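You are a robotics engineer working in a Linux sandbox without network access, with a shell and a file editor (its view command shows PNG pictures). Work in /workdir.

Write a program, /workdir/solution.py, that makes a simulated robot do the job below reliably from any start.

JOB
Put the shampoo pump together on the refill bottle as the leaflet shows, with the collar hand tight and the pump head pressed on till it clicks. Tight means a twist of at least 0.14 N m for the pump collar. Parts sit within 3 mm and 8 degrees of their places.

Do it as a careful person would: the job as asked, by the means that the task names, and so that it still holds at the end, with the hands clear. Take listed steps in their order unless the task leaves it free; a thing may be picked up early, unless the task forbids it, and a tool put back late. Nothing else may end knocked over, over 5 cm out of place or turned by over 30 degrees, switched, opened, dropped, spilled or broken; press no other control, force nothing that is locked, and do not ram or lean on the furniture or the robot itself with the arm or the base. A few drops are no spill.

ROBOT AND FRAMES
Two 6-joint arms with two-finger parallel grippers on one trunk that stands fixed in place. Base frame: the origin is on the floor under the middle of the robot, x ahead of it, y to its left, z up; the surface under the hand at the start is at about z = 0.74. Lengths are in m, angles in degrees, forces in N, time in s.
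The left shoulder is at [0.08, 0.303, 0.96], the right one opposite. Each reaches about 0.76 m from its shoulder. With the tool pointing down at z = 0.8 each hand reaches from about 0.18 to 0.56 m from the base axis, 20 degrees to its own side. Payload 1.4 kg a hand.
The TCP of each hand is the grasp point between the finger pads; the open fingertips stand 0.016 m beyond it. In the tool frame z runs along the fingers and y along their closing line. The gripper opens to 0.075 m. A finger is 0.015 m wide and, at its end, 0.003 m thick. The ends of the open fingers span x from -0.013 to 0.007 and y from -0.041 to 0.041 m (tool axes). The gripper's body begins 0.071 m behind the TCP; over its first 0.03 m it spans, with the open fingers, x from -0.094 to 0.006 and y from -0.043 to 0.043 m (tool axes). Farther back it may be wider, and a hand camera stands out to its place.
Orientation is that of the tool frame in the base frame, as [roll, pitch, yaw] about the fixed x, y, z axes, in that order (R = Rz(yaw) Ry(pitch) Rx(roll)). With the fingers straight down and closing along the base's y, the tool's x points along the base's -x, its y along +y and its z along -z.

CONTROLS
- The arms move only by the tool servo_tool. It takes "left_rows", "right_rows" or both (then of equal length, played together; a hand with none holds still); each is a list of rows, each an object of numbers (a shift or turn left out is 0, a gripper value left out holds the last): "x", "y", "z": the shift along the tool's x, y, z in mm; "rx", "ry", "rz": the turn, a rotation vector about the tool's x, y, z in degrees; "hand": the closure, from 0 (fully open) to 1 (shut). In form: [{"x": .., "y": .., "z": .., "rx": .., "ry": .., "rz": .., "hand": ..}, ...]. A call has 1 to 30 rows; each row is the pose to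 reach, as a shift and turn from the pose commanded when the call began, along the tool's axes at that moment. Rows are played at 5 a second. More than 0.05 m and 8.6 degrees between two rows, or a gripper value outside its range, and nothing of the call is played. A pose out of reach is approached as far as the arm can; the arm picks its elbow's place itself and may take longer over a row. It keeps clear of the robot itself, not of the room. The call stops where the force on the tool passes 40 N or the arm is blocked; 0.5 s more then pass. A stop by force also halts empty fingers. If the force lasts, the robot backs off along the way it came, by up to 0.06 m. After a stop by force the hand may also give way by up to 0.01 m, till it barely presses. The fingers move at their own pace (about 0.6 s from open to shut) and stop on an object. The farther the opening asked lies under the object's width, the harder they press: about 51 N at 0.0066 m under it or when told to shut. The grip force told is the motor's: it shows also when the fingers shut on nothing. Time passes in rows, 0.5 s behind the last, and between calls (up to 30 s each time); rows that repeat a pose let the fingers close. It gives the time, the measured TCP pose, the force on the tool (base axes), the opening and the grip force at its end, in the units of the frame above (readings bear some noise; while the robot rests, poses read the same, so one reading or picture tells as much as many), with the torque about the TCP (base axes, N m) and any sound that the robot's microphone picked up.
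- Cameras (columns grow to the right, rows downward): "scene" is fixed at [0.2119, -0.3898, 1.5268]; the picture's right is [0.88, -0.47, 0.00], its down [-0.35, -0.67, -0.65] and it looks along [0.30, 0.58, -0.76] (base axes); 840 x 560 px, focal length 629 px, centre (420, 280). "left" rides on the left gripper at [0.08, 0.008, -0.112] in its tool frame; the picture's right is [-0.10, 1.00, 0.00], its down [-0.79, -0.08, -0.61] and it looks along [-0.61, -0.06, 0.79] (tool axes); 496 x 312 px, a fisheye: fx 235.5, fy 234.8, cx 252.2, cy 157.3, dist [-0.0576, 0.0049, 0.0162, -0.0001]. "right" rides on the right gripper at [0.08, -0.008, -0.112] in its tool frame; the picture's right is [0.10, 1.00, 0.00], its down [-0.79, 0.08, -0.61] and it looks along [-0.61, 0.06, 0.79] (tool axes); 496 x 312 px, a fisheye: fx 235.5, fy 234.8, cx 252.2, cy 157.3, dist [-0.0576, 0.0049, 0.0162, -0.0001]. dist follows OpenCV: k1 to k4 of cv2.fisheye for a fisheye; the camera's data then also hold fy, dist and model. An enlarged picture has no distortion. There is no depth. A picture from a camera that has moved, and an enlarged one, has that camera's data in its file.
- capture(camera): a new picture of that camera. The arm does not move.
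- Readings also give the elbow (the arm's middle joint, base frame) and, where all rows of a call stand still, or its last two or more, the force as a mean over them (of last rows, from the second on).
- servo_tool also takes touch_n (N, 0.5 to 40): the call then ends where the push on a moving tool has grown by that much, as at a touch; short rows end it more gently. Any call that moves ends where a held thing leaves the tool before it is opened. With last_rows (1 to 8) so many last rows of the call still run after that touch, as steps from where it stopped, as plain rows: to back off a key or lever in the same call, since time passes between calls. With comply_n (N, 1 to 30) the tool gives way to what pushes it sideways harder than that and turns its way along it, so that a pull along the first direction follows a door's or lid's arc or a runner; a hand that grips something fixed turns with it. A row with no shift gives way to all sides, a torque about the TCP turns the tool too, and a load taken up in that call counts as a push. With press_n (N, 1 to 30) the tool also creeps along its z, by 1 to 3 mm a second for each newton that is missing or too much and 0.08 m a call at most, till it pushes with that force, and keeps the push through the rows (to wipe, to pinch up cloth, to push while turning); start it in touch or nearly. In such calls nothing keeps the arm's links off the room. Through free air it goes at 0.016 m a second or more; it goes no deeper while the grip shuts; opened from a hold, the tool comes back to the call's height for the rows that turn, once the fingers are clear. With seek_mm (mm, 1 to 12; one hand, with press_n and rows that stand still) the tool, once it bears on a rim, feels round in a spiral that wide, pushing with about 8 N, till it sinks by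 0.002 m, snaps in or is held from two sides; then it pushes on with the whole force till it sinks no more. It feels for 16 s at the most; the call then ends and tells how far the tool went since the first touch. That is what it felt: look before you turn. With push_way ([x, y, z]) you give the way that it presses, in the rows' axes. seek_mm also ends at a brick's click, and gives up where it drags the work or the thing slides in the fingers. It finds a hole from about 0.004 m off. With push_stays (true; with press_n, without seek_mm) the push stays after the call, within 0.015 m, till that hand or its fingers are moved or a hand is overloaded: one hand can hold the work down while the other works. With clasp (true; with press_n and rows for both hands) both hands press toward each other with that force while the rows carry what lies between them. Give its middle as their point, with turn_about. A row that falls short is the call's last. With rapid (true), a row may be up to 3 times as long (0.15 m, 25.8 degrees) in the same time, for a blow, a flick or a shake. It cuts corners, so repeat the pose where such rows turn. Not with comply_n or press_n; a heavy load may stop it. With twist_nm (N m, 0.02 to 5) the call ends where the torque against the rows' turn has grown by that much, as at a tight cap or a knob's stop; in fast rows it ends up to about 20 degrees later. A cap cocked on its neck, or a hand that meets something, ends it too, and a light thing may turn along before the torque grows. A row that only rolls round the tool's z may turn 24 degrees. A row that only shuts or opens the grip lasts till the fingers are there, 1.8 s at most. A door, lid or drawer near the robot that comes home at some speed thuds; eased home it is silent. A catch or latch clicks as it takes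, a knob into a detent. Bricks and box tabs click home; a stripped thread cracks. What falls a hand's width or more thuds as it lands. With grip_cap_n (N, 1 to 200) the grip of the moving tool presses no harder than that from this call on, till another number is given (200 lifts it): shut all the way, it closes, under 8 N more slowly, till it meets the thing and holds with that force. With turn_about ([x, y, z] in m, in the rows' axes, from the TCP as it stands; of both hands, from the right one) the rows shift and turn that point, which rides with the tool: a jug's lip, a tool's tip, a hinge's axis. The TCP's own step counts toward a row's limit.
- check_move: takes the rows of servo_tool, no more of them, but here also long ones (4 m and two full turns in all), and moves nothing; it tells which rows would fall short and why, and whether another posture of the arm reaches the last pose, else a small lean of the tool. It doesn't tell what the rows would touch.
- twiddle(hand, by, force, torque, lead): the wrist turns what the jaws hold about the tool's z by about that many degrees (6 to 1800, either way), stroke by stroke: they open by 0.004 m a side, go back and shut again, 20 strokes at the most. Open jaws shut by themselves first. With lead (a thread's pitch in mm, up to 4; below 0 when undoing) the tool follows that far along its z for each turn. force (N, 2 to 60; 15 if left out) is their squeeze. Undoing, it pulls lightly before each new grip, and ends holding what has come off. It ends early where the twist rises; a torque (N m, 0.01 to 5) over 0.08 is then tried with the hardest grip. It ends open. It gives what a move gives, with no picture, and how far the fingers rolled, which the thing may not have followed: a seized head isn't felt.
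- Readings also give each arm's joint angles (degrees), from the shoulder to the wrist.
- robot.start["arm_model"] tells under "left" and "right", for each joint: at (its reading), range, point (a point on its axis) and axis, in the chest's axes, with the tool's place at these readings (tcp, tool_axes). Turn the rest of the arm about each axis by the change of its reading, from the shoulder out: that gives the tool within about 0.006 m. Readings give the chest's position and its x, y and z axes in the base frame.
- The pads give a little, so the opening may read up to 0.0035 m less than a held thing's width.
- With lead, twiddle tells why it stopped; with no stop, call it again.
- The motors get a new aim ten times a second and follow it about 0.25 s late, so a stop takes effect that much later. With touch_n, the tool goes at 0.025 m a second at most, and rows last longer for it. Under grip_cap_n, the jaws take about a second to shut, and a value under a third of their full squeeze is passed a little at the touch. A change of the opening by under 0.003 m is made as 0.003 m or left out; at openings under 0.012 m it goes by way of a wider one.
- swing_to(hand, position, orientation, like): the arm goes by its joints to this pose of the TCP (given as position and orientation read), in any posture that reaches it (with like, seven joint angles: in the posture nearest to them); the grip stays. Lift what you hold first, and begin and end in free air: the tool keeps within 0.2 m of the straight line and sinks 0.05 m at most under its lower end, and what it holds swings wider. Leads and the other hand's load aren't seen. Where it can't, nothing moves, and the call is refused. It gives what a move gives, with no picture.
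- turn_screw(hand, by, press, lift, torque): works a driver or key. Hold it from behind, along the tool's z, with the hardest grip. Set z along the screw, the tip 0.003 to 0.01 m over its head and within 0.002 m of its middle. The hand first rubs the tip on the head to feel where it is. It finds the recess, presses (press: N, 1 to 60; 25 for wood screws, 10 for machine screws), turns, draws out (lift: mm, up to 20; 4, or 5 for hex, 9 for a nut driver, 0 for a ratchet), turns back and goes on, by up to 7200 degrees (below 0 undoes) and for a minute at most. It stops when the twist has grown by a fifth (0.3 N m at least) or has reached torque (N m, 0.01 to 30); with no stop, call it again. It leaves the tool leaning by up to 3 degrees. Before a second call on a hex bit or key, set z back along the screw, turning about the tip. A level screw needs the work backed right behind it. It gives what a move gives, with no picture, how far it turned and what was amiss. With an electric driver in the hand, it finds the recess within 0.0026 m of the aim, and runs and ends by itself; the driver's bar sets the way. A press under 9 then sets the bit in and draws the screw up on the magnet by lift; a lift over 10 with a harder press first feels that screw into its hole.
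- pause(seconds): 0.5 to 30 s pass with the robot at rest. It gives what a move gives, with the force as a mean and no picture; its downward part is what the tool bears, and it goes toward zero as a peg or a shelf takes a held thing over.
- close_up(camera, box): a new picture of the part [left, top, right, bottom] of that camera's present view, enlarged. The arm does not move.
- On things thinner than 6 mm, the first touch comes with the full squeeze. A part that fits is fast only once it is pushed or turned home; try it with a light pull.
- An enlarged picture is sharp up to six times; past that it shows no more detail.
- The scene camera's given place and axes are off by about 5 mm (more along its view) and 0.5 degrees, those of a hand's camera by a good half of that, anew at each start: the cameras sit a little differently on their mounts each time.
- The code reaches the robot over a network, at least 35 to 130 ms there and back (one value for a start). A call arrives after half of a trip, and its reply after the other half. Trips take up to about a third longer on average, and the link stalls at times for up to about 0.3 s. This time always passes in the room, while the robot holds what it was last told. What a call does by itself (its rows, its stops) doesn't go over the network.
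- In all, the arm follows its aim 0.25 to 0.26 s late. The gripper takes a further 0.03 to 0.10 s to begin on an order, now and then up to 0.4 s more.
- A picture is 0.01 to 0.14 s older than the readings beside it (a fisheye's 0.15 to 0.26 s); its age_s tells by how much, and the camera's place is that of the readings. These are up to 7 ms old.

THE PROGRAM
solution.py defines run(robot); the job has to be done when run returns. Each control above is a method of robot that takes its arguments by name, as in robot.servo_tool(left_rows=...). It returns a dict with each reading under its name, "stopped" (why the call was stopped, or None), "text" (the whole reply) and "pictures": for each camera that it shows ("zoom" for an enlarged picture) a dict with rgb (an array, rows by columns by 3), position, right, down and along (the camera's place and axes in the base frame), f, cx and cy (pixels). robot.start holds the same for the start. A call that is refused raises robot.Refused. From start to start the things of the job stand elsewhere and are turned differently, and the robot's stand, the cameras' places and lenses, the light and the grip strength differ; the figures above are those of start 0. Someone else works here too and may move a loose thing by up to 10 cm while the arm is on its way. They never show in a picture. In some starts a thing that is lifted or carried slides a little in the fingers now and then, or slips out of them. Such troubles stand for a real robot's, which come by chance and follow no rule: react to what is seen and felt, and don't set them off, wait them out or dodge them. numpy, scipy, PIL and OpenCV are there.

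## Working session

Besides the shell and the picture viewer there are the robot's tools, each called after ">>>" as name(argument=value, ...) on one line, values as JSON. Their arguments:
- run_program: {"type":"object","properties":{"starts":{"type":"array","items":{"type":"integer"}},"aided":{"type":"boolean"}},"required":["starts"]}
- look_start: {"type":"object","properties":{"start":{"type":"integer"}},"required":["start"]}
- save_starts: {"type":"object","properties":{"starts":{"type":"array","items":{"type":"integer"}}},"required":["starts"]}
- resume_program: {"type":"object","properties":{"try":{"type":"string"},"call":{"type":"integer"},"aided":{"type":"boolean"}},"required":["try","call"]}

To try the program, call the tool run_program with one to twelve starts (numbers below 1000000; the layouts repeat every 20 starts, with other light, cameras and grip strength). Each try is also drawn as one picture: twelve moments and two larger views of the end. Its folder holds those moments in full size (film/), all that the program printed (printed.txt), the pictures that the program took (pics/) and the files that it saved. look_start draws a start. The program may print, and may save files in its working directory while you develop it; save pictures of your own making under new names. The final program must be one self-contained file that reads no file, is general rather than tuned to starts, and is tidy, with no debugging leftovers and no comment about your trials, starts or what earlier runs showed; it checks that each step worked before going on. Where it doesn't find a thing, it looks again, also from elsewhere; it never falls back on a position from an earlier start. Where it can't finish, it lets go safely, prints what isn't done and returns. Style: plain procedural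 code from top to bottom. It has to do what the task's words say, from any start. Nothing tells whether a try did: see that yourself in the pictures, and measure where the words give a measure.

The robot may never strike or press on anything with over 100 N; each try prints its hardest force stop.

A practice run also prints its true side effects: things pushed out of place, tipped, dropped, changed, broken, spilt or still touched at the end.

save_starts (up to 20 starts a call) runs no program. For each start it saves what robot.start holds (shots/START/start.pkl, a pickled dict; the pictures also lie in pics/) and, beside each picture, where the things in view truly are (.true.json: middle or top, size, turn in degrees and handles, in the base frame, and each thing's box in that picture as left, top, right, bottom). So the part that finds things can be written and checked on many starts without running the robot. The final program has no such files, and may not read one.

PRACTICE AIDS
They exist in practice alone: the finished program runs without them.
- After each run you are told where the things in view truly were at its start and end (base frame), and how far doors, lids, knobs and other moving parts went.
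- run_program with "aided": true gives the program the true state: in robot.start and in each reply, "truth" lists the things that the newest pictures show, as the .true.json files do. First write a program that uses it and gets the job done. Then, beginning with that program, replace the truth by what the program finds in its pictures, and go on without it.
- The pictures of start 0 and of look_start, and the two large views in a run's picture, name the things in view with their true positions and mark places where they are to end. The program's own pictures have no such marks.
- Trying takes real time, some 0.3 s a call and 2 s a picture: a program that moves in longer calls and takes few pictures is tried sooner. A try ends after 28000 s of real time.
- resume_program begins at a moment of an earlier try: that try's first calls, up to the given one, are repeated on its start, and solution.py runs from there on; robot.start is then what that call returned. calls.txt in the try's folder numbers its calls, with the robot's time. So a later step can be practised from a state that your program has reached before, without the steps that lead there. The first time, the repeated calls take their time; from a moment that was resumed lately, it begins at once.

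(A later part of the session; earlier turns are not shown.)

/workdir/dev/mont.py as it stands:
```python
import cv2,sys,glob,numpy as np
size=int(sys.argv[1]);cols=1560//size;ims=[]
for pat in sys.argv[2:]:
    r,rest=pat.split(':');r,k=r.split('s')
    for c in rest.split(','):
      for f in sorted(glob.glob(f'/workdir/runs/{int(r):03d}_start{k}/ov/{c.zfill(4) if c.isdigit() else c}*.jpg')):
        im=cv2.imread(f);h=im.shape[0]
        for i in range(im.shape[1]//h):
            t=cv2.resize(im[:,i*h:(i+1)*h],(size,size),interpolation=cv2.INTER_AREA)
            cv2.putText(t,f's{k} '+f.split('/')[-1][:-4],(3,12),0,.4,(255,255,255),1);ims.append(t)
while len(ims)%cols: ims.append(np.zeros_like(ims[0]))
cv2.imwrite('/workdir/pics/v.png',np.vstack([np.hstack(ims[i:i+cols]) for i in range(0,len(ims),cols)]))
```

```bash
cd /workdir && for k in 3 11 13; do echo == $k; sed -n '/CHECKPOINT ball/,/PROBLEM/p' runs/013_start$k/log.txt | cut -c1-190 | grep -v "TRUTH bottle\|candidate" | head -34; done
```

```text
== 3
258 392s CHECKPOINT ball
265 412s found spring <[558.4 481.9 745.2] z[-0.03 -1.    0.01] y-4> 0.52
265 412s    TRUTH spring [542. 472. 749.] tilt 90 yaw -1.00 z [-4. 21.] age 0 err [ 3.03  1.18 -3.67] tilt 89.44 
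266 418s grasp spring 3.68 [left, <[-8.7  2.3 27.4] z[ 0.91 -0.24 -0.34] y-15>, 17.80, 24.80]
269 424s refit spring 0.49 [-1.52  1.44  0.25  0.3   0.03  0.58]
271 427s refit spring 0.54 [-0.66 -1.84 -0.18  0.54 -0.02  1.23]
272 429s at grasp [-1.24  0.51 -1.92  0.04  0.44  0.28]
273 431s gripped 17.70 7.50
276 444s watch True 30 [ 13.54  21.75 122.11   4.09  35.02  53.59]
278 444s measure spring {spring: 0.64, barrel: 0.87} held [-0.15 -0.75  2.07 -5.83  2.65 -0.15] base [-2.68 -0.11  0.11 -0.05  0.1  -0.  ]
278 444s   miss [-1.52  1.08 -4.13] 6.13
283 450s measure spring {spring: 0.61, barrel: 0.84} held [-0.42 -0.88 -3.1   2.23 -1.23  1.31] base [ 1.06  1.04  0.73 -0.01  0.04 -0.  ]
283 450s   miss [1.33 1.99 2.57] 2.54
287 457s measure spring {spring: 0.61, barrel: 0.87} held [ 0.12 -0.16  0.18 -0.46 -0.03 -0.08] base [-0.01  0.38  0.13 -0.01  0.03  0.  ]
287 457s   miss [0.32 0.56 0.38] 0.38
290 460s measure spring {spring: 0.56, barrel: 0.87} held [0.19 0.42 0.69 0.01 0.1  0.03] base [ 0.72 -0.16 -0.26 -0.    0.07 -0.  ]
290 460s   lowered to 122.00 <[ -0.8  -0.5 135.3] z[ 0.03 -0.    1.  ] y166> off 0.95 [0.80, -0.20, 4.20]
290 460s    TRUTH spring [371.   8. 894.] tilt 176 yaw 6.00 z [138. 170.] age 0 
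293 466s measure spring {spring: 0.61, barrel: 0.87} held [ 0.25  1.26  2.67 -1.54  1.43  0.2 ] base [-0.8  -0.53 -0.58  0.01  0.09 -0.  ]
293 466s   miss [-0.71 -1.05 -2.57] 3.72
296 468s measure spring {spring: 0.56, barrel: 0.89} held [ 0.17 -1.29 -3.11  2.24 -2.16 -2.76] base [-0.82 -1.12  1.23  0.01  0.01 -0.  ]
296 468s   miss [-0.9   0.36  5.51] 3.04
299 474s measure spring {spring: 0.55, barrel: 0.77} held [ 0.52  1.08  1.94 -0.83  0.37  0.02] base [-0.11 -1.45 -1.15 -0.    0.04  0.  ]
299 474s   miss [-0.4  -2.69 -3.25] 0.70
303 482s measure spring {spring: 0.61, barrel: 0.88} held [-0.95 -0.96 -2.62  1.73 -0.17  1.46] base [ 0.55  2.03  0.04 -0.03  0.04  0.  ]
303 482s   miss [2.13 2.72 3.39] 1.83
306 486s measure spring {spring: 0.58, barrel: 0.91} held [-0.07 -0.25 -0.04 -0.52  0.15 -0.03] base [ 0.64  0.68  0.15 -0.01  0.04  0.  ]
306 486s   miss [0.11 0.97 0.69] 0.35
309 494s measure spring {spring: 0.58, barrel: 0.88} held [ 0.2   0.26  0.76 -0.72  0.13 -0.06] base [ 0.38 -1.1  -0.06  0.03  0.11  0.  ]
309 494s   lowered to 122.00 <[ -0.6  -1.  135.6] z[ 0.04 -0.01  1.  ] y165> off 1.21 [-0.90, 0.30, 5.00]
309 494s    TRUTH spring [373.   8. 894.] tilt 177 yaw 6.00 z [138. 170.] age 0 
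312 500s measure spring {spring: 0.58, barrel: 0.90} held [-0.08  0.13 -0.19  0.62  0.1   0.1 ] base [-0.22  0.3   0.67 -0.02  0.1   0.  ]
312 500s   miss [-1.92  1.01  3.12] 2.08
319 514s measure spring {spring: 0.59, barrel: 0.90} held [ 0.1  -0.04  0.1  -0.27 -0.12 -0.07] base [-0.62 -0.19  0.16  0.    0.03 -0.  ]
== 11
176 281s CHECKPOINT ball
178 292s grasp spring 13.10 [left, <[-0.  -0.8 33. ] z[ 0.    0.17 -0.98] y90>, 17.80, 33.80]
181 300s refit spring 0.94 [-2.06 -2.75 -0.28  2.18  0.05  0.01]
183 302s refit spring 0.82 [ 0.1   0.3  -0.23  0.09 -0.    0.  ]
184 304s at grasp [ 0.   -0.13  0.5  -0.05  0.23 -0.25]
185 306s gripped 17.90 9.30
188 316s watch True 17 [ 18.97 -17.78 152.47 -12.12  54.18 -12.92]
190 316s measure spring {spring: 0.59, barrel: 0.86} held [-1.48  0.01  2.75  2.25  1.02 -1.86] base [-4.07 -0.08  0.54 -0.02 -0.07 -0.  ]
190 316s   miss [ 0.27 -0.66 -5.75] 2.48
197 326s measure spring {spring: 0.59, barrel: 0.75} held [ 0.21  0.01 -0.02 -0.16 -0.44 -0.24] base [ 1.33  1.08  0.14 -0.02  0.01 -0.  ]
197 326s   miss [0.53 1.56 1.39] 0.52
200 327s measure spring {spring: 0.61, barrel: 0.82} held [-0.01 -0.28 -0.03 -0.59 -0.01 -0.14] base [ 0.47  0.76 -0.22 -0.02 -0.   -0.  ]
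200 327s   miss [ 0.72  0.59 -1.56] 0.56
203 331s measure spring {spring: 0.61, barrel: 0.75} held [ 1.6   2.01 -2.46  1.84 -1.05 -0.34] base [ 0.64 -2.75  0.04  0.1   0.09 -0.  ]
203 331s   lowered to 128.00 <[  0.4  -2.  135.5] z[-0.01  0.02  1.  ] y72> off 2.08 [2.40, -0.20, 7.20]
203 331s    TRUTH spring [387.  -9. 894.] tilt 3 yaw -99.00 z [139. 169.] age 0 
206 332s measure spring {spring: 0.62, barrel: 0.67} held [-0.28 -0.1   2.48  1.89 -0.96  0.14] base [-1.52  1.22  0.27 -0.06 -0.04 -0.  ]
206 332s   miss [-2.8   1.11  0.05] 3.20
211 338s measure spring {spring: 0.60, barrel: 0.86} held [-0.09 -0.12  0.43 -0.02 -0.15 -0.06] base [ 0.77  0.99 -0.21 -0.02  0.    0.  ]
211 338s   miss [ 0.39  1.07 -0.74] 0.27
214 341s measure spring {spring: 0.57, barrel: 0.87} held [ 2.94  5.32 -3.38  8.24 -4.36  3.53] base [-0.09 -1.95 -0.04  0.09  0.04 -0.  ]
214 341s   lowered to 128.00 <[  3.9  -3.5 134.8] z[-0.13  0.05  0.99] y75> off 5.26 [1.30, -0.70, 5.30]
214 341s    TRUTH spring [387.  -9. 894.] tilt 2 yaw -98.00 z [139. 169.] age 0 
217 345s measure spring {spring: 0.66, barrel: 0.77} held [-1.48 -2.77  4.02 -2.2   1.69 -3.73] base [-0.65  1.12  0.4  -0.08 -0.02 -0.  ]
217 345s   miss [-3.84  1.45 -1.72] 5.06
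221 350s measure spring {spring: 0.64, barrel: 0.87} held [ 1.42  3.26  0.33  6.46 -2.36  0.37] base [ 0.29  0.41 -0.07 -0.01 -0.01  0.  ]
221 350s   miss [-1.62 -2.51  0.38] 7.00
225 354s measure spring {spring: 0.41, barrel: 0.85} held [ 0.08  0.19  1.78 -0.73  0.   -0.18] base [ 0.75  0.87 -0.61 -0.   -0.    0.  ]
225 354s   miss [ 0.55  0.92 -2.42] 0.52
228 359s measure spring {spring: 0.36, barrel: 0.74} held [ 0.58 -0.06  1.31 -0.4  -1.63 -1.37] base [ 0.74 -5.27 -0.17  0.11  0.02  0.  ]
228 359s   lowered to 130 <[ -0.5  -2.3 142. ] z[0.04 0.05 1.  ] y70> off 2.33 [0.90, -0.60, 4.50]
228 359s    TRUTH spring [386. -14. 894.] tilt 13 yaw -98.00 z [137. 171.] age 0 
231 363s measure spring {spring: 0.52, barrel: 0.88} held [-2.01 -4.63 -1.95 -7.34  2.81 -0.86] base [-0.82  5.47  0.83 -0.04 -0.06  0.  ]
231 363s   miss [-1.26 11.23  3.64] 9.95
== 13
182 293s CHECKPOINT ball
184 305s grasp spring 13.10 [left, <[-0.2 -0.7 33. ] z[ 0.04  0.17 -0.98] y75>, 17.80, 33.80]
187 312s refit spring 0.95 [-1.04 -1.46 -0.33  3.24 -0.6  -0.05]
189 314s refit spring 0.86 [-0.04  0.01 -0.15  0.09  0.34  0.  ]
190 316s at grasp [-0.08  1.29  0.08  0.18  0.21  0.07]
191 319s gripped 17.20 11.60
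194 328s watch True 20 [ 22.71 -18.74 153.23 -16.42  56.6  -14.52]
196 328s measure spring {spring: 0.57, barrel: 0.56} held [ 1.62  1.81 -9.24 -5.1   4.26  0.63] base [-1.23  2.72  0.71 -0.08 -0.01  0.  ]
196 328s   miss [-2.7   2.18  7.7 ] 6.85
202 338s measure spring {spring: 0.50, barrel: 0.78} held [ 2.93  2.09  1.48  6.44 -5.9  -3.41] base [ 0.19  0.78 -1.27 -0.01  0.03  0.  ]
202 338s   miss [-3.24 -1.   -2.94] 8.79
206 344s measure spring {spring: 0.41, barrel: 0.77} held [-1.56  0.37  3.57  4.58  0.13 -0.02] base [ 1.57  1.32  0.33 -0.02  0.06  0.  ]
206 344s   miss [ 3.18  0.72 -3.71] 4.86
213 356s measure spring {spring: 0.45, barrel: 0.90} held [-0.11  0.03  0.09 -0.27  0.28  0.17] base [-0.59 -0.59  0.33  0.01  0.05 -0.  ]
213 356s   miss [ 0.59 -1.29  2.2 ] 0.52
216 362s measure spring {spring: 0.63, barrel: 0.53} held [ 1.5   2.94 -2.84  3.75 -1.91 -0.17] base [ 0.42 -5.06 -0.21  0.1   0.06  0.  ]
216 362s   lowered to 117.50 <[ -0.1  -3.6 127.6] z[-0.03  0.04  1.  ] y87> off 3.59 [2.00, -0.40, 6.90]
216 362s    TRUTH spring [395.   1. 894.] tilt 10 yaw -75.00 z [137. 171.] age 0 
219 364s measure spring {spring: 0.50, barrel: 0.68} held [-1.47 -1.78  9.56  2.94 -0.46 -3.09] base [-1.36  1.84 -0.27 -0.04 -0.02  0.  ]
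219 364s   miss [-2.91  3.41 -8.25] 5.17
223 370s measure spring {spring: 0.66, barrel: 0.93} held [-0.23 -0.15  0.12 -0.14  0.05  0.2 ] base [0.97 0.64 0.04 0.01 0.05 0.  ]
223 370s   miss [1.54 0.85 0.54] 0.15
228 375s measure spring {spring: 0.65, barrel: 0.86} held [-0.17 -0.23  0.22 -0.22  0.06  0.05] base [ 0.35  0.88  0.12  0.    0.04 -0.  ]
228 375s   miss [ 0.46  1.62 -0.99] 0.35
231 376s measure spring {spring: 0.69, barrel: 0.88} held [-0.19 -0.17  0.11 -0.34  0.14  0.11] base [ 0.05  0.19 -0.01  0.01  0.03  0.  ]
231 376s   miss [0.42 0.2  0.19] 0.22
234 380s measure spring {spring: 0.48, barrel: 0.77} held [ 2.4   2.11  0.78  5.13 -4.97 -2.57] base [-0.33 -5.29 -0.3   0.12  0.06 -0.  ]
234 380s   lowered to 123.50 <[  1.6  -4.  138.4] z[-0.07  0.09  0.99] y81> off 4.33 [0.40, 0.00, 5.80]
234 380s    TRUTH spring [394.   1. 894.] tilt 16 yaw -76.00 z [136. 172.] age 0 
237 383s measure spring {spring: 0.41, barrel: 0.85} held [ 0.24 -0.95 -0.06 -1.24 -0.66 -1.22] base [-0.65  5.68  0.57 -0.02  0.17  0.  ]
237 383s   miss [-5.33  6.3   0.31] 6.11
240 388s measure spring {spring: 0.67, barrel: 0.85} held [ 1.67  4.91 -0.12  8.34 -3.66  2.29] base [ 0.06  0.67 -0.44  0.01  0.03  0.  ]
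240 388s   miss [-2.08 -4.48  0.3 ] 9.26
244 393s measure spring {spring: 0.62, barrel: 0.88} held [ 2.79  6.86 -0.88  3.09  0.11  0.14] base [-0.29  0.22  0.48  0.02  0.04 -0.  ]
```

```bash
cd /workdir && python3 dev/mont.py 390 "013s11:0190_fit*,0200_fit*,0203_fit*,0211_fit*" "013s13:0196_fit*,0213_fit*" 
```

```text
(no output)
```

View /workdir/pics/v.png

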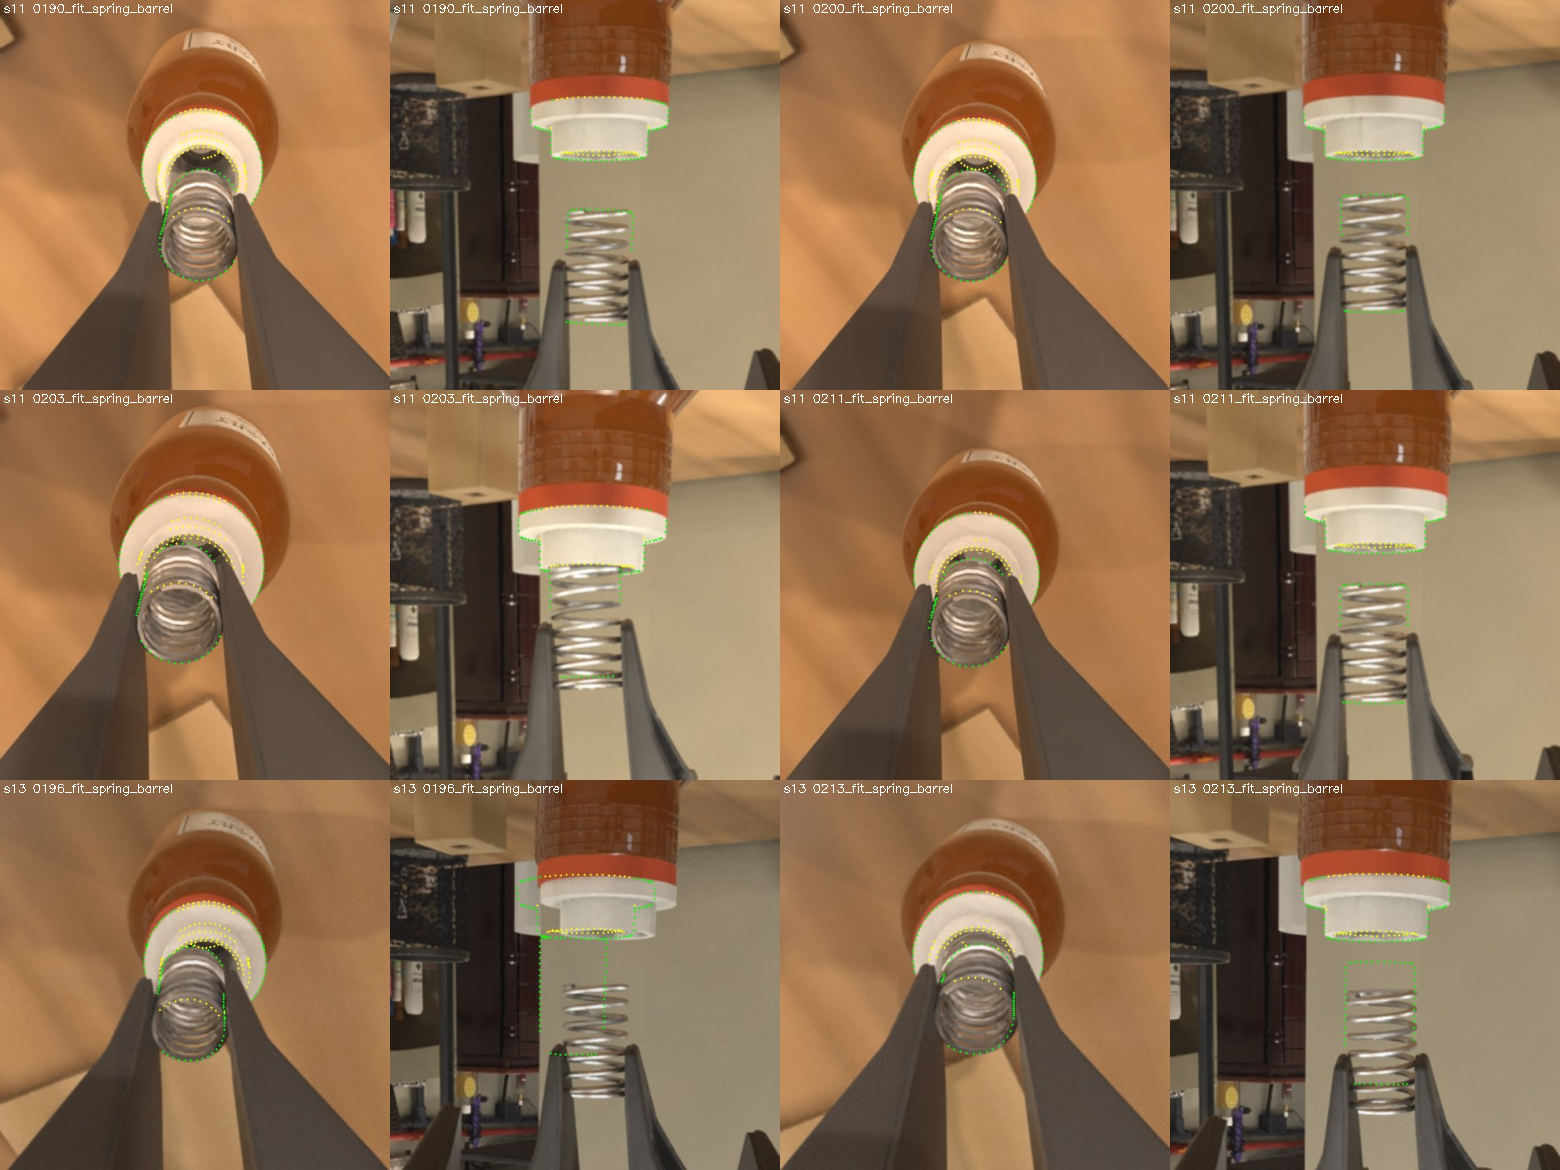

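```bash
cd /workdir && cat src/e_fit.py; cat dev/q1.py
```

```text
# ---------------------------------------------------------------- fitting models to pictures

SEEN, WELL_SEEN = 0.4, 0.58  # shares of a thing's edges that the pictures bear out


def ramp(x, low, high):
    return np.minimum(np.maximum((x - low) / (high - low), 0), 1)


def tones(rgb):
    """Redness, blueness and brightness, as logarithms. Where red is burnt out, it is judged by the blue."""
    logs = np.log(np.asarray(rgb, np.float32) + 4)
    red, blue = logs[..., 0] - logs[..., 1], logs[..., 2] - logs[..., 1]
    return np.stack([np.where(rgb[..., 0] > 248, np.maximum(red, -0.72 * blue), red), blue, logs[..., 1]], -1)


def table_tones(rgb, usual):
    """The table's tones in one picture: the camera's usual ones, at the brightness of this exposure."""
    sample = tones(rgb[::8, ::8]).reshape(-1, 3)
    light = sample[(norm(sample[:, :2] - usual[:2]) < 0.09) & (abs(sample[:, 2] - usual[2]) < 0.6), 2]
    return np.array([*usual[:2], np.median(np.r_[light, np.full(150, usual[2])])], np.float32)


def likeness(colour, rgb, table):
    """How well pixels match a named colour, from 0 to 1, judged against the table's tones."""
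    red, blue, light = np.moveaxis(tones(rgb) - table, -1, 0)
    cool = blue - red
    if colour == "red":
        return ramp(np.minimum(red, red + blue + 0.1), 0.15, 0.35)
    if colour == "blue":
        return ramp(cool, 0.6, 0.85)
    if colour == "amber":
        return ramp(cool, -0.18, -0.38) * ramp(red + blue, 0.3, 0.15)
    if colour == "pine":
        return (0.4 + 0.6 * ramp(red + 0.65 * blue, -0.015, -0.05)) * ramp(cool, 0.33, 0.23)
    grey = ramp(cool, 0.18, 0.33) * ramp(cool, 0.85, 0.65)
    if colour == "white":
        return grey * ramp(light, -0.7, -0.35)
    if colour == "black":
        dark = ramp(light, -0.65, -1.0) * ramp(abs(cool - 0.25), 0.65, 0.45)
        return np.maximum(dark, grey * ramp(light, 0.25, -0.05))
    return grey


def project(view, points):
    p = at(inv(view["T"]), points)
    return p[..., :2] / np.maximum(p[..., 2:], 1) * view["f"] + [view["cx"] - 0.5, view["cy"] - 0.5]


def visible_edges(view, body, T, others):
    """A body's edge points that the view shows, with tangents, outward ways and which lie on the silhouette."""
    eye = view["T"][:3, 3]
    points, tangents, outward, contour = outline(body, at(inv(T), eye))
    points, tangents, outward = at(T, points), tangents @ T[:3, :3].T, unit(outward @ T[:3, :3].T)
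    across = np.cross(tangents, unit(points - eye))
    pixels = project(view, points)
    keep = np.flatnonzero((norm(across) > 0.3) & ((pixels > 6) & (pixels < len(view["rgb"]) - 7)).all(1))
    across = unit(across) * np.sign((across * outward).sum(1))[:, None]
    keep = keep[~hidden(points[keep] + 0.3 * outward[keep], eye, body, T, -0.1)]
    for other, place, margin in others:
        keep = keep[~hidden(points[keep] + unit(eye - points[keep]) * margin, eye, other, place, margin)]
    beyond = points[keep] + 0.7 * across[keep]
    free = contour[keep] & ~hidden(beyond + (beyond - eye), eye, body, T, 0)
    return points[keep], tangents[keep], across[keep], free


def edge_offsets(view, body, points, tangents, across, free, reach):
    """How far across each edge point the picture's edge lies, how much it counts, and how plain it is."""
    pixels = project(view, points)
    step = project(view, points + across) - pixels
    along = project(view, points + tangents) - pixels
    s = np.linspace(-1, 1, 31) * max(1.3 * reach, 7 / np.median(norm(step)))
    beside = np.linspace(-2.4, 2.4, 11) if body["wiry"] else np.array([-0.3, 0, 0.3]) * body["spacing"]
    grid = pixels[:, None] + s[:, None] * step[:, None] + beside[:, None, None, None] * along[:, None]
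    rgb = cv2.remap(view["rgb"], grid.reshape(-1, len(s), 2).astype(np.float32), None, cv2.INTER_LINEAR,
                    borderMode=cv2.BORDER_REPLICATE).reshape(len(beside), len(points), len(s), 3)
    if body["wiry"]:
        like = likeness(body["colour"], rgb, view["table"]).max(0)
        rgb = 60 * like[..., None]
    else:
        rgb = rgb.mean(0)
        like = likeness(body["colour"], rgb, view["table"])
    slope = norm(rgb[:, 4:-2] + rgb[:, 5:-1] - rgb[:, 1:-5] - rgb[:, 2:-4]) / 2
    within, without = (like[:, :-6] + like[:, 1:-5]) / 2, (like[:, 5:-1] + like[:, 6:]) / 2
    gate = np.where(free[:, None], within * (1 - 0.75 * without) + 0.06, 0.4 * within * without + 0.02)
    clear = np.maximum(slope - np.quantile(slope, 0.25, axis=1)[:, None], 0)
    merit = (gate * clear ** 2 / (clear ** 2 + 100))[:, 1:-1]
    merit *= (slope[:, 1:-1] >= slope[:, :-2]) & (slope[:, 1:-1] >= slope[:, 2:])
    k = (merit * np.exp(-(s[4:-4] / s[-4]) ** 2) * clear[:, 1:-1] ** 0.3).argmax(1)
    rows = np.arange(len(k))
    a, b, c = slope[rows, k], slope[rows, k + 1], slope[rows, k + 2]
    offset = s[k + 4] + np.clip((a - c) / np.minimum(a - 2 * b + c, -1e-6) / 2, -1, 1) * (s[1] - s[0])
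    return offset, merit[rows, k], ramp(clear[rows, k + 1], 2.5, 7) * (0.5 + 0.5 * like[:, :15].max(1))


def leverage(frame, points, across):
    """How far each of the six motions of a frame carries the points across their edges."""
    way = across @ frame[:3, :3]
    return np.c_[way, np.cross(at(inv(frame), points), way) * RAD]


def fit(views, guesses, others=(), reaches=(5, 4, 3, 2, 1.4, 1, 1)):
    """Lay models onto their edges in several views at once.

    guesses maps a name to (body, pose, frame, doubt): doubt says how far the pose may be off along and about the
    axes of frame. Views taken from one stand of a camera share its error. Returns the poses; for each the
    share of its visible edges that the pictures bear out; and the cameras.
    """
    stands = {view["stand"]: view for view in views}
    keys = list(guesses) + list(stands)
    doubt = np.concatenate([guess[3] for guess in guesses.values()] + [view["doubt"] for view in stands.values()])
    slot = {key: slice(6 * i, 6 * i + 6) for i, key in enumerate(keys)}
    x = np.zeros(len(doubt))
    for reach in reaches:
        poses = {name: moved(T, frame, x[slot[name]]) for name, (_, T, frame, _) in guesses.items()}
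        rows, names = [], []
        for view, name in itertools.product(views, guesses):
            body, _, frame, _ = guesses[name]
            seen = dict(view, T=moved(view["T"], view["T"], x[slot[view["stand"]]]))
            rest = [(guesses[other][0], poses[other], 0) for other in guesses if other != name]
            points, tangents, across, free = visible_edges(seen, body, poses[name], [*view["hands"], *others, *rest])
            if len(points) < 4:
                continue
            offset, merit, plain = edge_offsets(seen, body, points, tangents, across, free, reach)
            J = np.zeros((len(points), len(x)))
            J[:, slot[name]] = leverage(frame, points, across)
            J[:, slot[view["stand"]]] = -leverage(view["T"], points, across)
            pixel = norm(points - seen["T"][:3, 3]) / view["f"]
            rows.append(np.c_[offset + J @ x, merit * (free | (reach < 2.5)), pixel, plain, J])
            names += [name] * len(points)
        if not rows:
            return poses, dict.fromkeys(guesses, 0), {stand: view["T"] for stand, view in stands.items()}
        rows = np.concatenate(rows)
        (target, merit, pixel, plain), J = rows[:, :4].T, rows[:, 4:]
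        for width in (1, 0.5, 0.3, 0.2):
            scale = np.hypot(width * reach, pixel)
            weight = merit / (1 + ((target - J @ x) / scale) ** 2) ** 2 / (0.1 + (0.2 * reach) ** 2 + pixel ** 2)
            x = np.linalg.solve(J.T @ (J * weight[:, None]) + np.diag(doubt ** -2.0), J.T @ (weight * target))
    agrees = plain * (abs(target - J @ x) < 0.3 + pixel)
    support = {name: agrees[np.array(names) == name].mean() if names.count(name) >= 12 else 0 for name in guesses}
    return ({name: moved(T, frame, x[slot[name]]) for name, (_, T, frame, _) in guesses.items()}, support,
            {stand: moved(view["T"], view["T"], x[slot[stand]]) for stand, view in stands.items()})


def fit_hard(views, guesses, others, name, tries=14):
    """Fit, and start anew from farther off for as long as the pictures do not bear out the named thing well."""
    body, T, frame, doubt = guesses[name]
    best = fit(views, guesses, others)
    needed = best[1][name] + 0.08
    for step in np.random.default_rng(0).normal(size=(tries, 6)) * 2 * doubt:
        if best[1][name] > WELL_SEEN:
            break
        result = fit(views, guesses | {name: (body, moved(T, frame, step), frame, doubt)}, others)
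        if result[1][name] > needed:
            best, needed = result, result[1][name]
    return best
from lib import *
def loadov(f):
    d=pickle.load(open(f,'rb'));arms.clear();arms.update(d['arms']);places.clear();places.update(d['places']);built[:]=d['built'];fixed.clear()
    for v in d['views']: v['rgb']=cv2.imdecode(v['rgb'],1);locate_view(v)
    d['others']=[((POST if n=='post' else BODIES[n]),T,m) for n,T,m in d['others'] if n]
    return d
if __name__=='__main__':
    ims=[]
    for f in sys.argv[2:]:
        d=loadov(f)
        for v in d['views']:
            print(v['table'])
            ims+=[v['rgb'],np.repeat((likeness(sys.argv[1],v['rgb'],v['table'])*255).astype(np.uint8)[...,None],3,2)]
    sheet(ims,cols=6,size=260)
```

```bash
cd /workdir && cat src/i_find.py
```

```text
# ---------------------------------------------------------------- finding things

WORKSPACE = np.array([[290.0, -430], [680, 560]])
STANDING, LYING, UPSIDE_DOWN = (0, 24), (80, 100), (156, 180)
STANCES = {"seal": [STANDING, UPSIDE_DOWN], "barrel": [(75, 105)], "spring": [STANDING, LYING],
           "piston": [STANDING, LYING], "collar": [STANDING, LYING, UPSIDE_DOWN], "head": [STANDING, LYING, UPSIDE_DOWN],
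           "bottle": [(0, 0)]}


def covered(view, bodies):
    """Which pixels of a view the bodies cover, with a little to spare."""
    mask = np.zeros(view["rgb"].shape[:2], np.uint8)
    for body, T, _ in bodies:
        for piece in body["pieces"]:
            if at(inv(view["T"]) @ T, piece)[:, 2].max() > 10:
                cv2.fillConvexPoly(mask, cv2.convexHull(project(view, at(T, piece)).astype(np.int32)), 1)
    return cv2.dilate(mask, np.ones((7, 7))) > 0


def sample(view, picture, points, others):
    """The values of a picture made from a view at points in space; NaN where the view does not show them."""
    picture = np.pad(np.where(covered(view, [*view["hands"], *others]), np.nan, picture), 1, constant_values=np.nan)
    column, row = np.clip(project(view, points) + 1.5, 0, len(picture) - 1).astype(np.int32).T
    return picture[row, column]


def presence(views, body, points, others):
    """How well the views agree that each point is filled with the body's colour, from 0 to 1."""
    total, count = np.full(len(points), np.log(0.2), np.float32), np.ones(len(points), np.float32)
    live = np.arange(len(points))
    for view in views:
        like = likeness(body["colour"], view["rgb"], view["table"])
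        if body["wiry"]:
            size = int(5 * view["f"] / norm(points[len(points) // 2] - view["T"][:3, 3])) + 2
            like = cv2.morphologyEx(like, cv2.MORPH_CLOSE, np.ones((size, size)))
        values = sample(view, np.log(0.08 + cv2.blur(like, (3, 3))), points[live], others)
        total[live] += np.nan_to_num(values)
        count[live] += np.isfinite(values)
        live = live[(count[live] < 6) | (total[live] > count[live] * np.log(0.12))]
    return np.exp(total / count)


def plan_view(views, mix, region, cell, height, others):
    """What the views agree on for a level plane, as a mix of tones. Returns its grid and the values there."""
    grid = np.mgrid[tuple(slice(a, b, cell) for a, b in zip(*region))]
    points = np.c_[grid.reshape(2, -1).T, np.full(grid[0].size, height)]
    layers = np.array([sample(view, (tones(cv2.blur(view["rgb"], (3, 3))) - view["table"]) @ mix, points, others)
                       for view in views])
    layers[0, np.isnan(layers).all(0)] = 0
    return grid, np.nanmedian(layers, 0).reshape(grid[0].shape), np.isfinite(layers).sum(0).reshape(grid[0].shape)


def find_boards(views):
    """Enter the two boards in places: pale rectangles in a plan of the table that is made from all the views."""
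    cell = 2.5
    grid, plan, _ = plan_view(views, [-5, -3.2, 1], WORKSPACE, cell, TABLE + 5, around())
    plan = plan.clip(-0.3, 0.5)
    yaws, scores = np.arange(-134, -45, 1.5), []
    for yaw in yaws:
        score = 0
        for side, (length, away) in enumerate([(75, 82), (82, 75)] * 2):
            u, v, _ = at(rz(-yaw - 90 * side), np.mgrid[-48:49, -48:49, :1].reshape(3, -1).T * cell).T
            step = (abs(v) < length) * (away - u) * np.exp(-((away - u) / 6) ** 2)
            score += np.sqrt(cv2.filter2D(plan, -1, step.reshape(97, 97) / abs(step).sum()).clip(0))
        scores.append(score)
    scores, found = np.array(scores), []
    for _ in BOARDS:
        k, i, j = np.unravel_index(scores.argmax(), scores.shape)
        found.append(shift(*grid[:, i, j], TABLE) @ rz(yaws[k]))
        log("  board", found[-1], yaws[k], scores.max())  # DEBUG
        scores[:, norm(np.moveaxis(grid, 0, -1) - grid[:, i, j]) < 150] = 0
    log("  next", scores.max())  # DEBUG
    for name, T in zip(BOARDS, sorted(found, key=lambda T: -T[1, 3])):
        poses, _, _ = fit(best_views(views, name, T, 12), {name: guess(name, T, (4, 1, 0.01, 2))}, around())
        places[name] = poses[name]


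def probes(body, inner, outer, count=140):
    """Points near the body's surface, at signed distances between inner and outer."""
    corners = np.vstack(body["pieces"])
    points = np.random.default_rng(0).uniform(corners.min(0) - outer - 1, corners.max(0) + outer + 1, (20000, 3))
    d = distance(body, points)
    return points[(d > inner) & (d < outer)][:count]


def glints(views, others, region):
    """Poses for the ball, with scores: small cool patches that have warm wood all round them."""
    ring = (abs(norm(np.moveaxis(np.mgrid[-7:8, -7:8], 0, -1)) - 6) < 0.6).astype(np.uint8)
    found = []
    for floor in (TABLE, TABLE + 8):
        grid, cool, count = plan_view(views, [-1, 1, 0], region + [[-12], [12]], 1.5, floor + 8.5, others)
        score = (cv2.blur(cool, (4, 4)) - cv2.dilate(cool, ring)) * (count > 1)
        peaks = np.argwhere(score == cv2.dilate(score, np.ones((15, 15))))
        found += [(shift(*grid[:, i, j], floor), score[i, j]) for i, j in peaks]
    return sorted(found, key=lambda item: -item[1])[:4]


def candidates(views, name, others, region):
    """For each way in which a thing may rest, the poses that best fill the space that has its colour, with scores."""
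    body, rng = LOOKS[name], np.random.default_rng(0)
    cell, top = (5, 870) if name == "bottle" else (3, 806)
    low = np.r_[region[0], TABLE - 4]
    grid = np.mgrid[tuple(slice(a, b, cell) for a, b in zip(low, [*region[1], top]))].astype(np.float32)
    points = grid.reshape(3, -1).T
    volume = presence(views, body, points, others)
    odds = np.maximum(volume.astype(float) - 0.2, 1e-3) ** 3
    volume = np.pad(volume.reshape(grid.shape[1:]), 1)
    inside, outside = probes(body, -2, -0.4) - body["middle"], probes(body, 3, 7) - body["middle"]
    hull = np.vstack(BODIES[name]["pieces"])
    hull = hull[ConvexHull(hull).vertices] - body["middle"]
    weights = np.r_[np.full(len(inside), 1 / len(inside)), np.full(len(outside), -0.8 / len(outside))]

    def rested(angles, p):
        R = Rotation.from_euler("zyz", angles, degrees=True).as_matrix()
        below = (R[:, 2] @ hull.T).min(1)
        p[:, 2] = np.clip(p[:, 2] + below, TABLE - 3, TABLE + (0 if name == "bottle" else 9)) - below
        index = (np.vstack([inside, outside]) @ R.mT + (p[:, None] - low)) / cell + 1
        return angles, p, map_coordinates(volume, index.transpose(2, 0, 1), order=1) @ weights

    found = []
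    for least, most in STANCES[name]:
        limits = np.array([[-999, least, -999], [999, most, 999]])
        angles = rng.uniform(*limits, (1500, 3))
        p = points[rng.choice(len(points), len(angles), p=odds / odds.sum())] - Rotation.from_euler(
            "zyz", angles, degrees=True).apply(inside[rng.integers(len(inside), size=len(angles))])
        angles, p, score = rested(angles, p)
        for size in np.geomspace(1, 0.1, 30):
            turns = rng.normal(size=p.shape) * size * min(700 / body["radius"], 25)
            trial = rested(np.clip(angles + turns, *limits), p + rng.normal(size=p.shape) * size * (2 + body["radius"] / 8))
            better = trial[2] > score
            angles[better], p[better], score[better] = (values[better] for values in trial)
            keep = np.argsort(-score)[:max(int(0.88 * len(score)), 120)]
            angles, p, score = angles[keep], p[keep], score[keep]
        best = []
        for (spin, tilt, yaw), middle, value in zip(angles, p, score):
            T = shift(*middle) @ rz(yaw) @ ry(tilt) @ rz(spin) @ shift(*-body["middle"])
            if len(best) < 2 and all(apart(name, T, other) > body["radius"] for other, _ in best):
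                best.append((T, value))
        found += best
    return [(T, value) for T, value in found if value > 0.75 * max(value for _, value in found)]


def apart(name, A, B):
    """How far two poses of a thing differ, leaving out what its symmetry hides."""
    body = BODIES[name]
    ends = body["middle"] + body["radius"] * np.array([UP, -UP] + [[1, 0, 0]] * (name == "head"))
    turned = norm(at(A, ends[::-1]) - at(B, ends)).max() if name == "spring" else np.inf
    return min(norm(at(A, ends) - at(B, ends)).max(), turned)


def around(*skipped):
    """The bodies that stand about, with their poses, leaving out the named ones."""
    return [(BODIES[name], T, 1.0) for name, T in places.items() if name not in skipped] + list(fixed.values())


def best_views(views, name, T, count):
    """The views that show most of a thing, and largest."""
    worth = []
    for view in views:
        points = visible_edges(view, LOOKS[name], T, [*view["hands"], *around(name)])[0]
        worth.append(len(points) * min(view["f"], 500) / norm(T[:3, 3] - view["T"][:3, 3]) ** 1.5)
    return [views[i] for i in np.argsort(worth)[::-1][:count] if worth[i]]


def guess(name, T, doubt):
    """A guess for fit that may be off by so many mm and degrees, across and along the vertical."""
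    across, high, tilt, yaw = doubt
    frame = shift(*at(T, LOOKS[name]["middle"]))
    return LOOKS[name], T, frame, np.array([across, across, high, tilt, tilt, yaw], float)


def find(views, name, region=WORKSPACE):
    """Search the views for a thing. Returns its likeliest pose and the share of its edges that they bear out."""
    others = around(name, *BOARDS) + [(POST, places[BOARDS[0]], 1)]
    doubt = {"bottle": (5, 3, 0.3, 0.01), "ball": (3, 3, 0.01, 0.01)}.get(name, (4, 3, 12, 12))
    results = [(0, None, 0)]
    for T, score in glints(views, others, region) if name == "ball" else candidates(views, name, others, region):
        if score > 0.05:
            poses, support, _ = fit(best_views(views, name, T, 8), {name: guess(name, T, doubt)}, around(name))
            log("  candidate", name, T, score, poses[name], support[name])  # DEBUG
            results.append((support[name] ** 2 * score, poses[name], support[name]))
    return max(results, key=lambda result: result[0])[1:]


def label_yaw(views, T):
    """How the bottle at T is turned, from the two upright edges of its label, and how plain these are."""
    cameras = fit(views, {"bottle": guess("bottle", T, (0.01, 0.01, 0.01, 0.01))}, around("bottle"))[2]
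    out, heights = disc(1, 0, count=360), np.arange(26, 66, 2.0)
    points = T[:3, 3] + 28.7 * out + heights[:, None, None] * UP
    steps = []
    for view in views:
        view = dict(view, T=cameras[view["stand"]])
        light = sample(view, tones(view["rgb"])[..., 2], points.reshape(-1, 3), around(*built, *BOARDS))
        light = light.reshape(len(heights), -1)
        light[:, (unit(view["T"][:3, 3] - points[0]) * out).sum(1) < 0.25] = np.nan
        step = sum(np.roll(light, -k, 1) - np.roll(light, k, 1) for k in (1, 2, 3, 4)) / 4
        steps.append(np.median(np.nan_to_num(step), 0))
    steps = np.mean(steps, 0)
    score = np.roll(steps, int(LABEL)) - np.roll(steps, -int(LABEL))
    return score.argmax() + 90.0, score.max()


def find_leaflet(spots):
    """A block that covers the leaflet, from the printed spots on its leaning face; else a wall behind the things."""
    spots = spots[(spots[:, 0] > 600) & (spots[:, 0] < 950) & (abs(spots[:, 1]) < 500) & (spots[:, 2] > TABLE + 15)]
    if len(spots) < 15:
        return solid("white", blocks=[box((690, -600, TABLE), (750, 600, TABLE + 320))], spacing=50), np.eye(4), 1.0
    a, b, c = spots[np.random.default_rng(0).integers(len(spots), size=(3, 300))]
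    normals = unit(np.cross(b - a, c - a))
    near = (abs(((spots[:, None] - a) * normals).sum(-1)) < 4) & (norm(normals) > 0.5)
    spots = spots[near[:, near.sum(0).argmax()]]
    back = np.linalg.svd(spots - spots.mean(0))[2][2]
    back *= np.sign(back[0])
    side = unit(np.cross(UP, back))
    T = pose(np.c_[back, side, np.cross(back, side)], spots.mean(0))
    width = at(inv(T), spots)[:, 1]
    T = T @ shift(0, (width.min() + width.max()) / 2, (TABLE - T[2, 3]) / T[2, 2])
    half = max(420 - np.ptp(width) / 2, np.ptp(width) / 2) + 5
    return solid("white", blocks=[box((0, -half, 0), (60, half, 320))], spacing=50), T, 1.0


def headroom(name, T):
    """How far a thing at T is above what it would rest on."""
    points = at(T, BODIES[name]["edges"][:, 0])
    boards = [distance(LOOKS[board], at(inv(places[board]), points)).min() for board in BOARDS]
    return min(points[:, 2].min() - TABLE, *boards)


def level():
    """Tilt and lift the calibrated frame till the things rest on the table and the boards. Returns that change."""
    things, middle, x = [name for name in places if name not in BOARDS], shift(500, 50, TABLE), np.zeros(3)
    for board in BOARDS:
        places[board][2, 3] = TABLE
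    levers = np.array([[1, places[name][1, 3] - 50, 500 - places[name][0, 3]] for name in things]) * [1, RAD, RAD]
    for width in (4, 2, 1, 1):
        change = moved(np.eye(4), middle, np.r_[0, 0, x, 0])
        error = np.array([headroom(name, change @ places[name]) for name in things])
        weighted = levers.T / (1 + (error / width) ** 2) ** 2
        x = np.linalg.solve(weighted @ levers + np.diag([0.02, 2, 2]), weighted @ (levers @ x - error))
    log("level", x, dict(zip(things, error)))  # DEBUG
    for arm in arms.values():
        arm["base"] = change @ arm["base"]
    for name in things:
        places[name] = change @ places[name]
    return change
```

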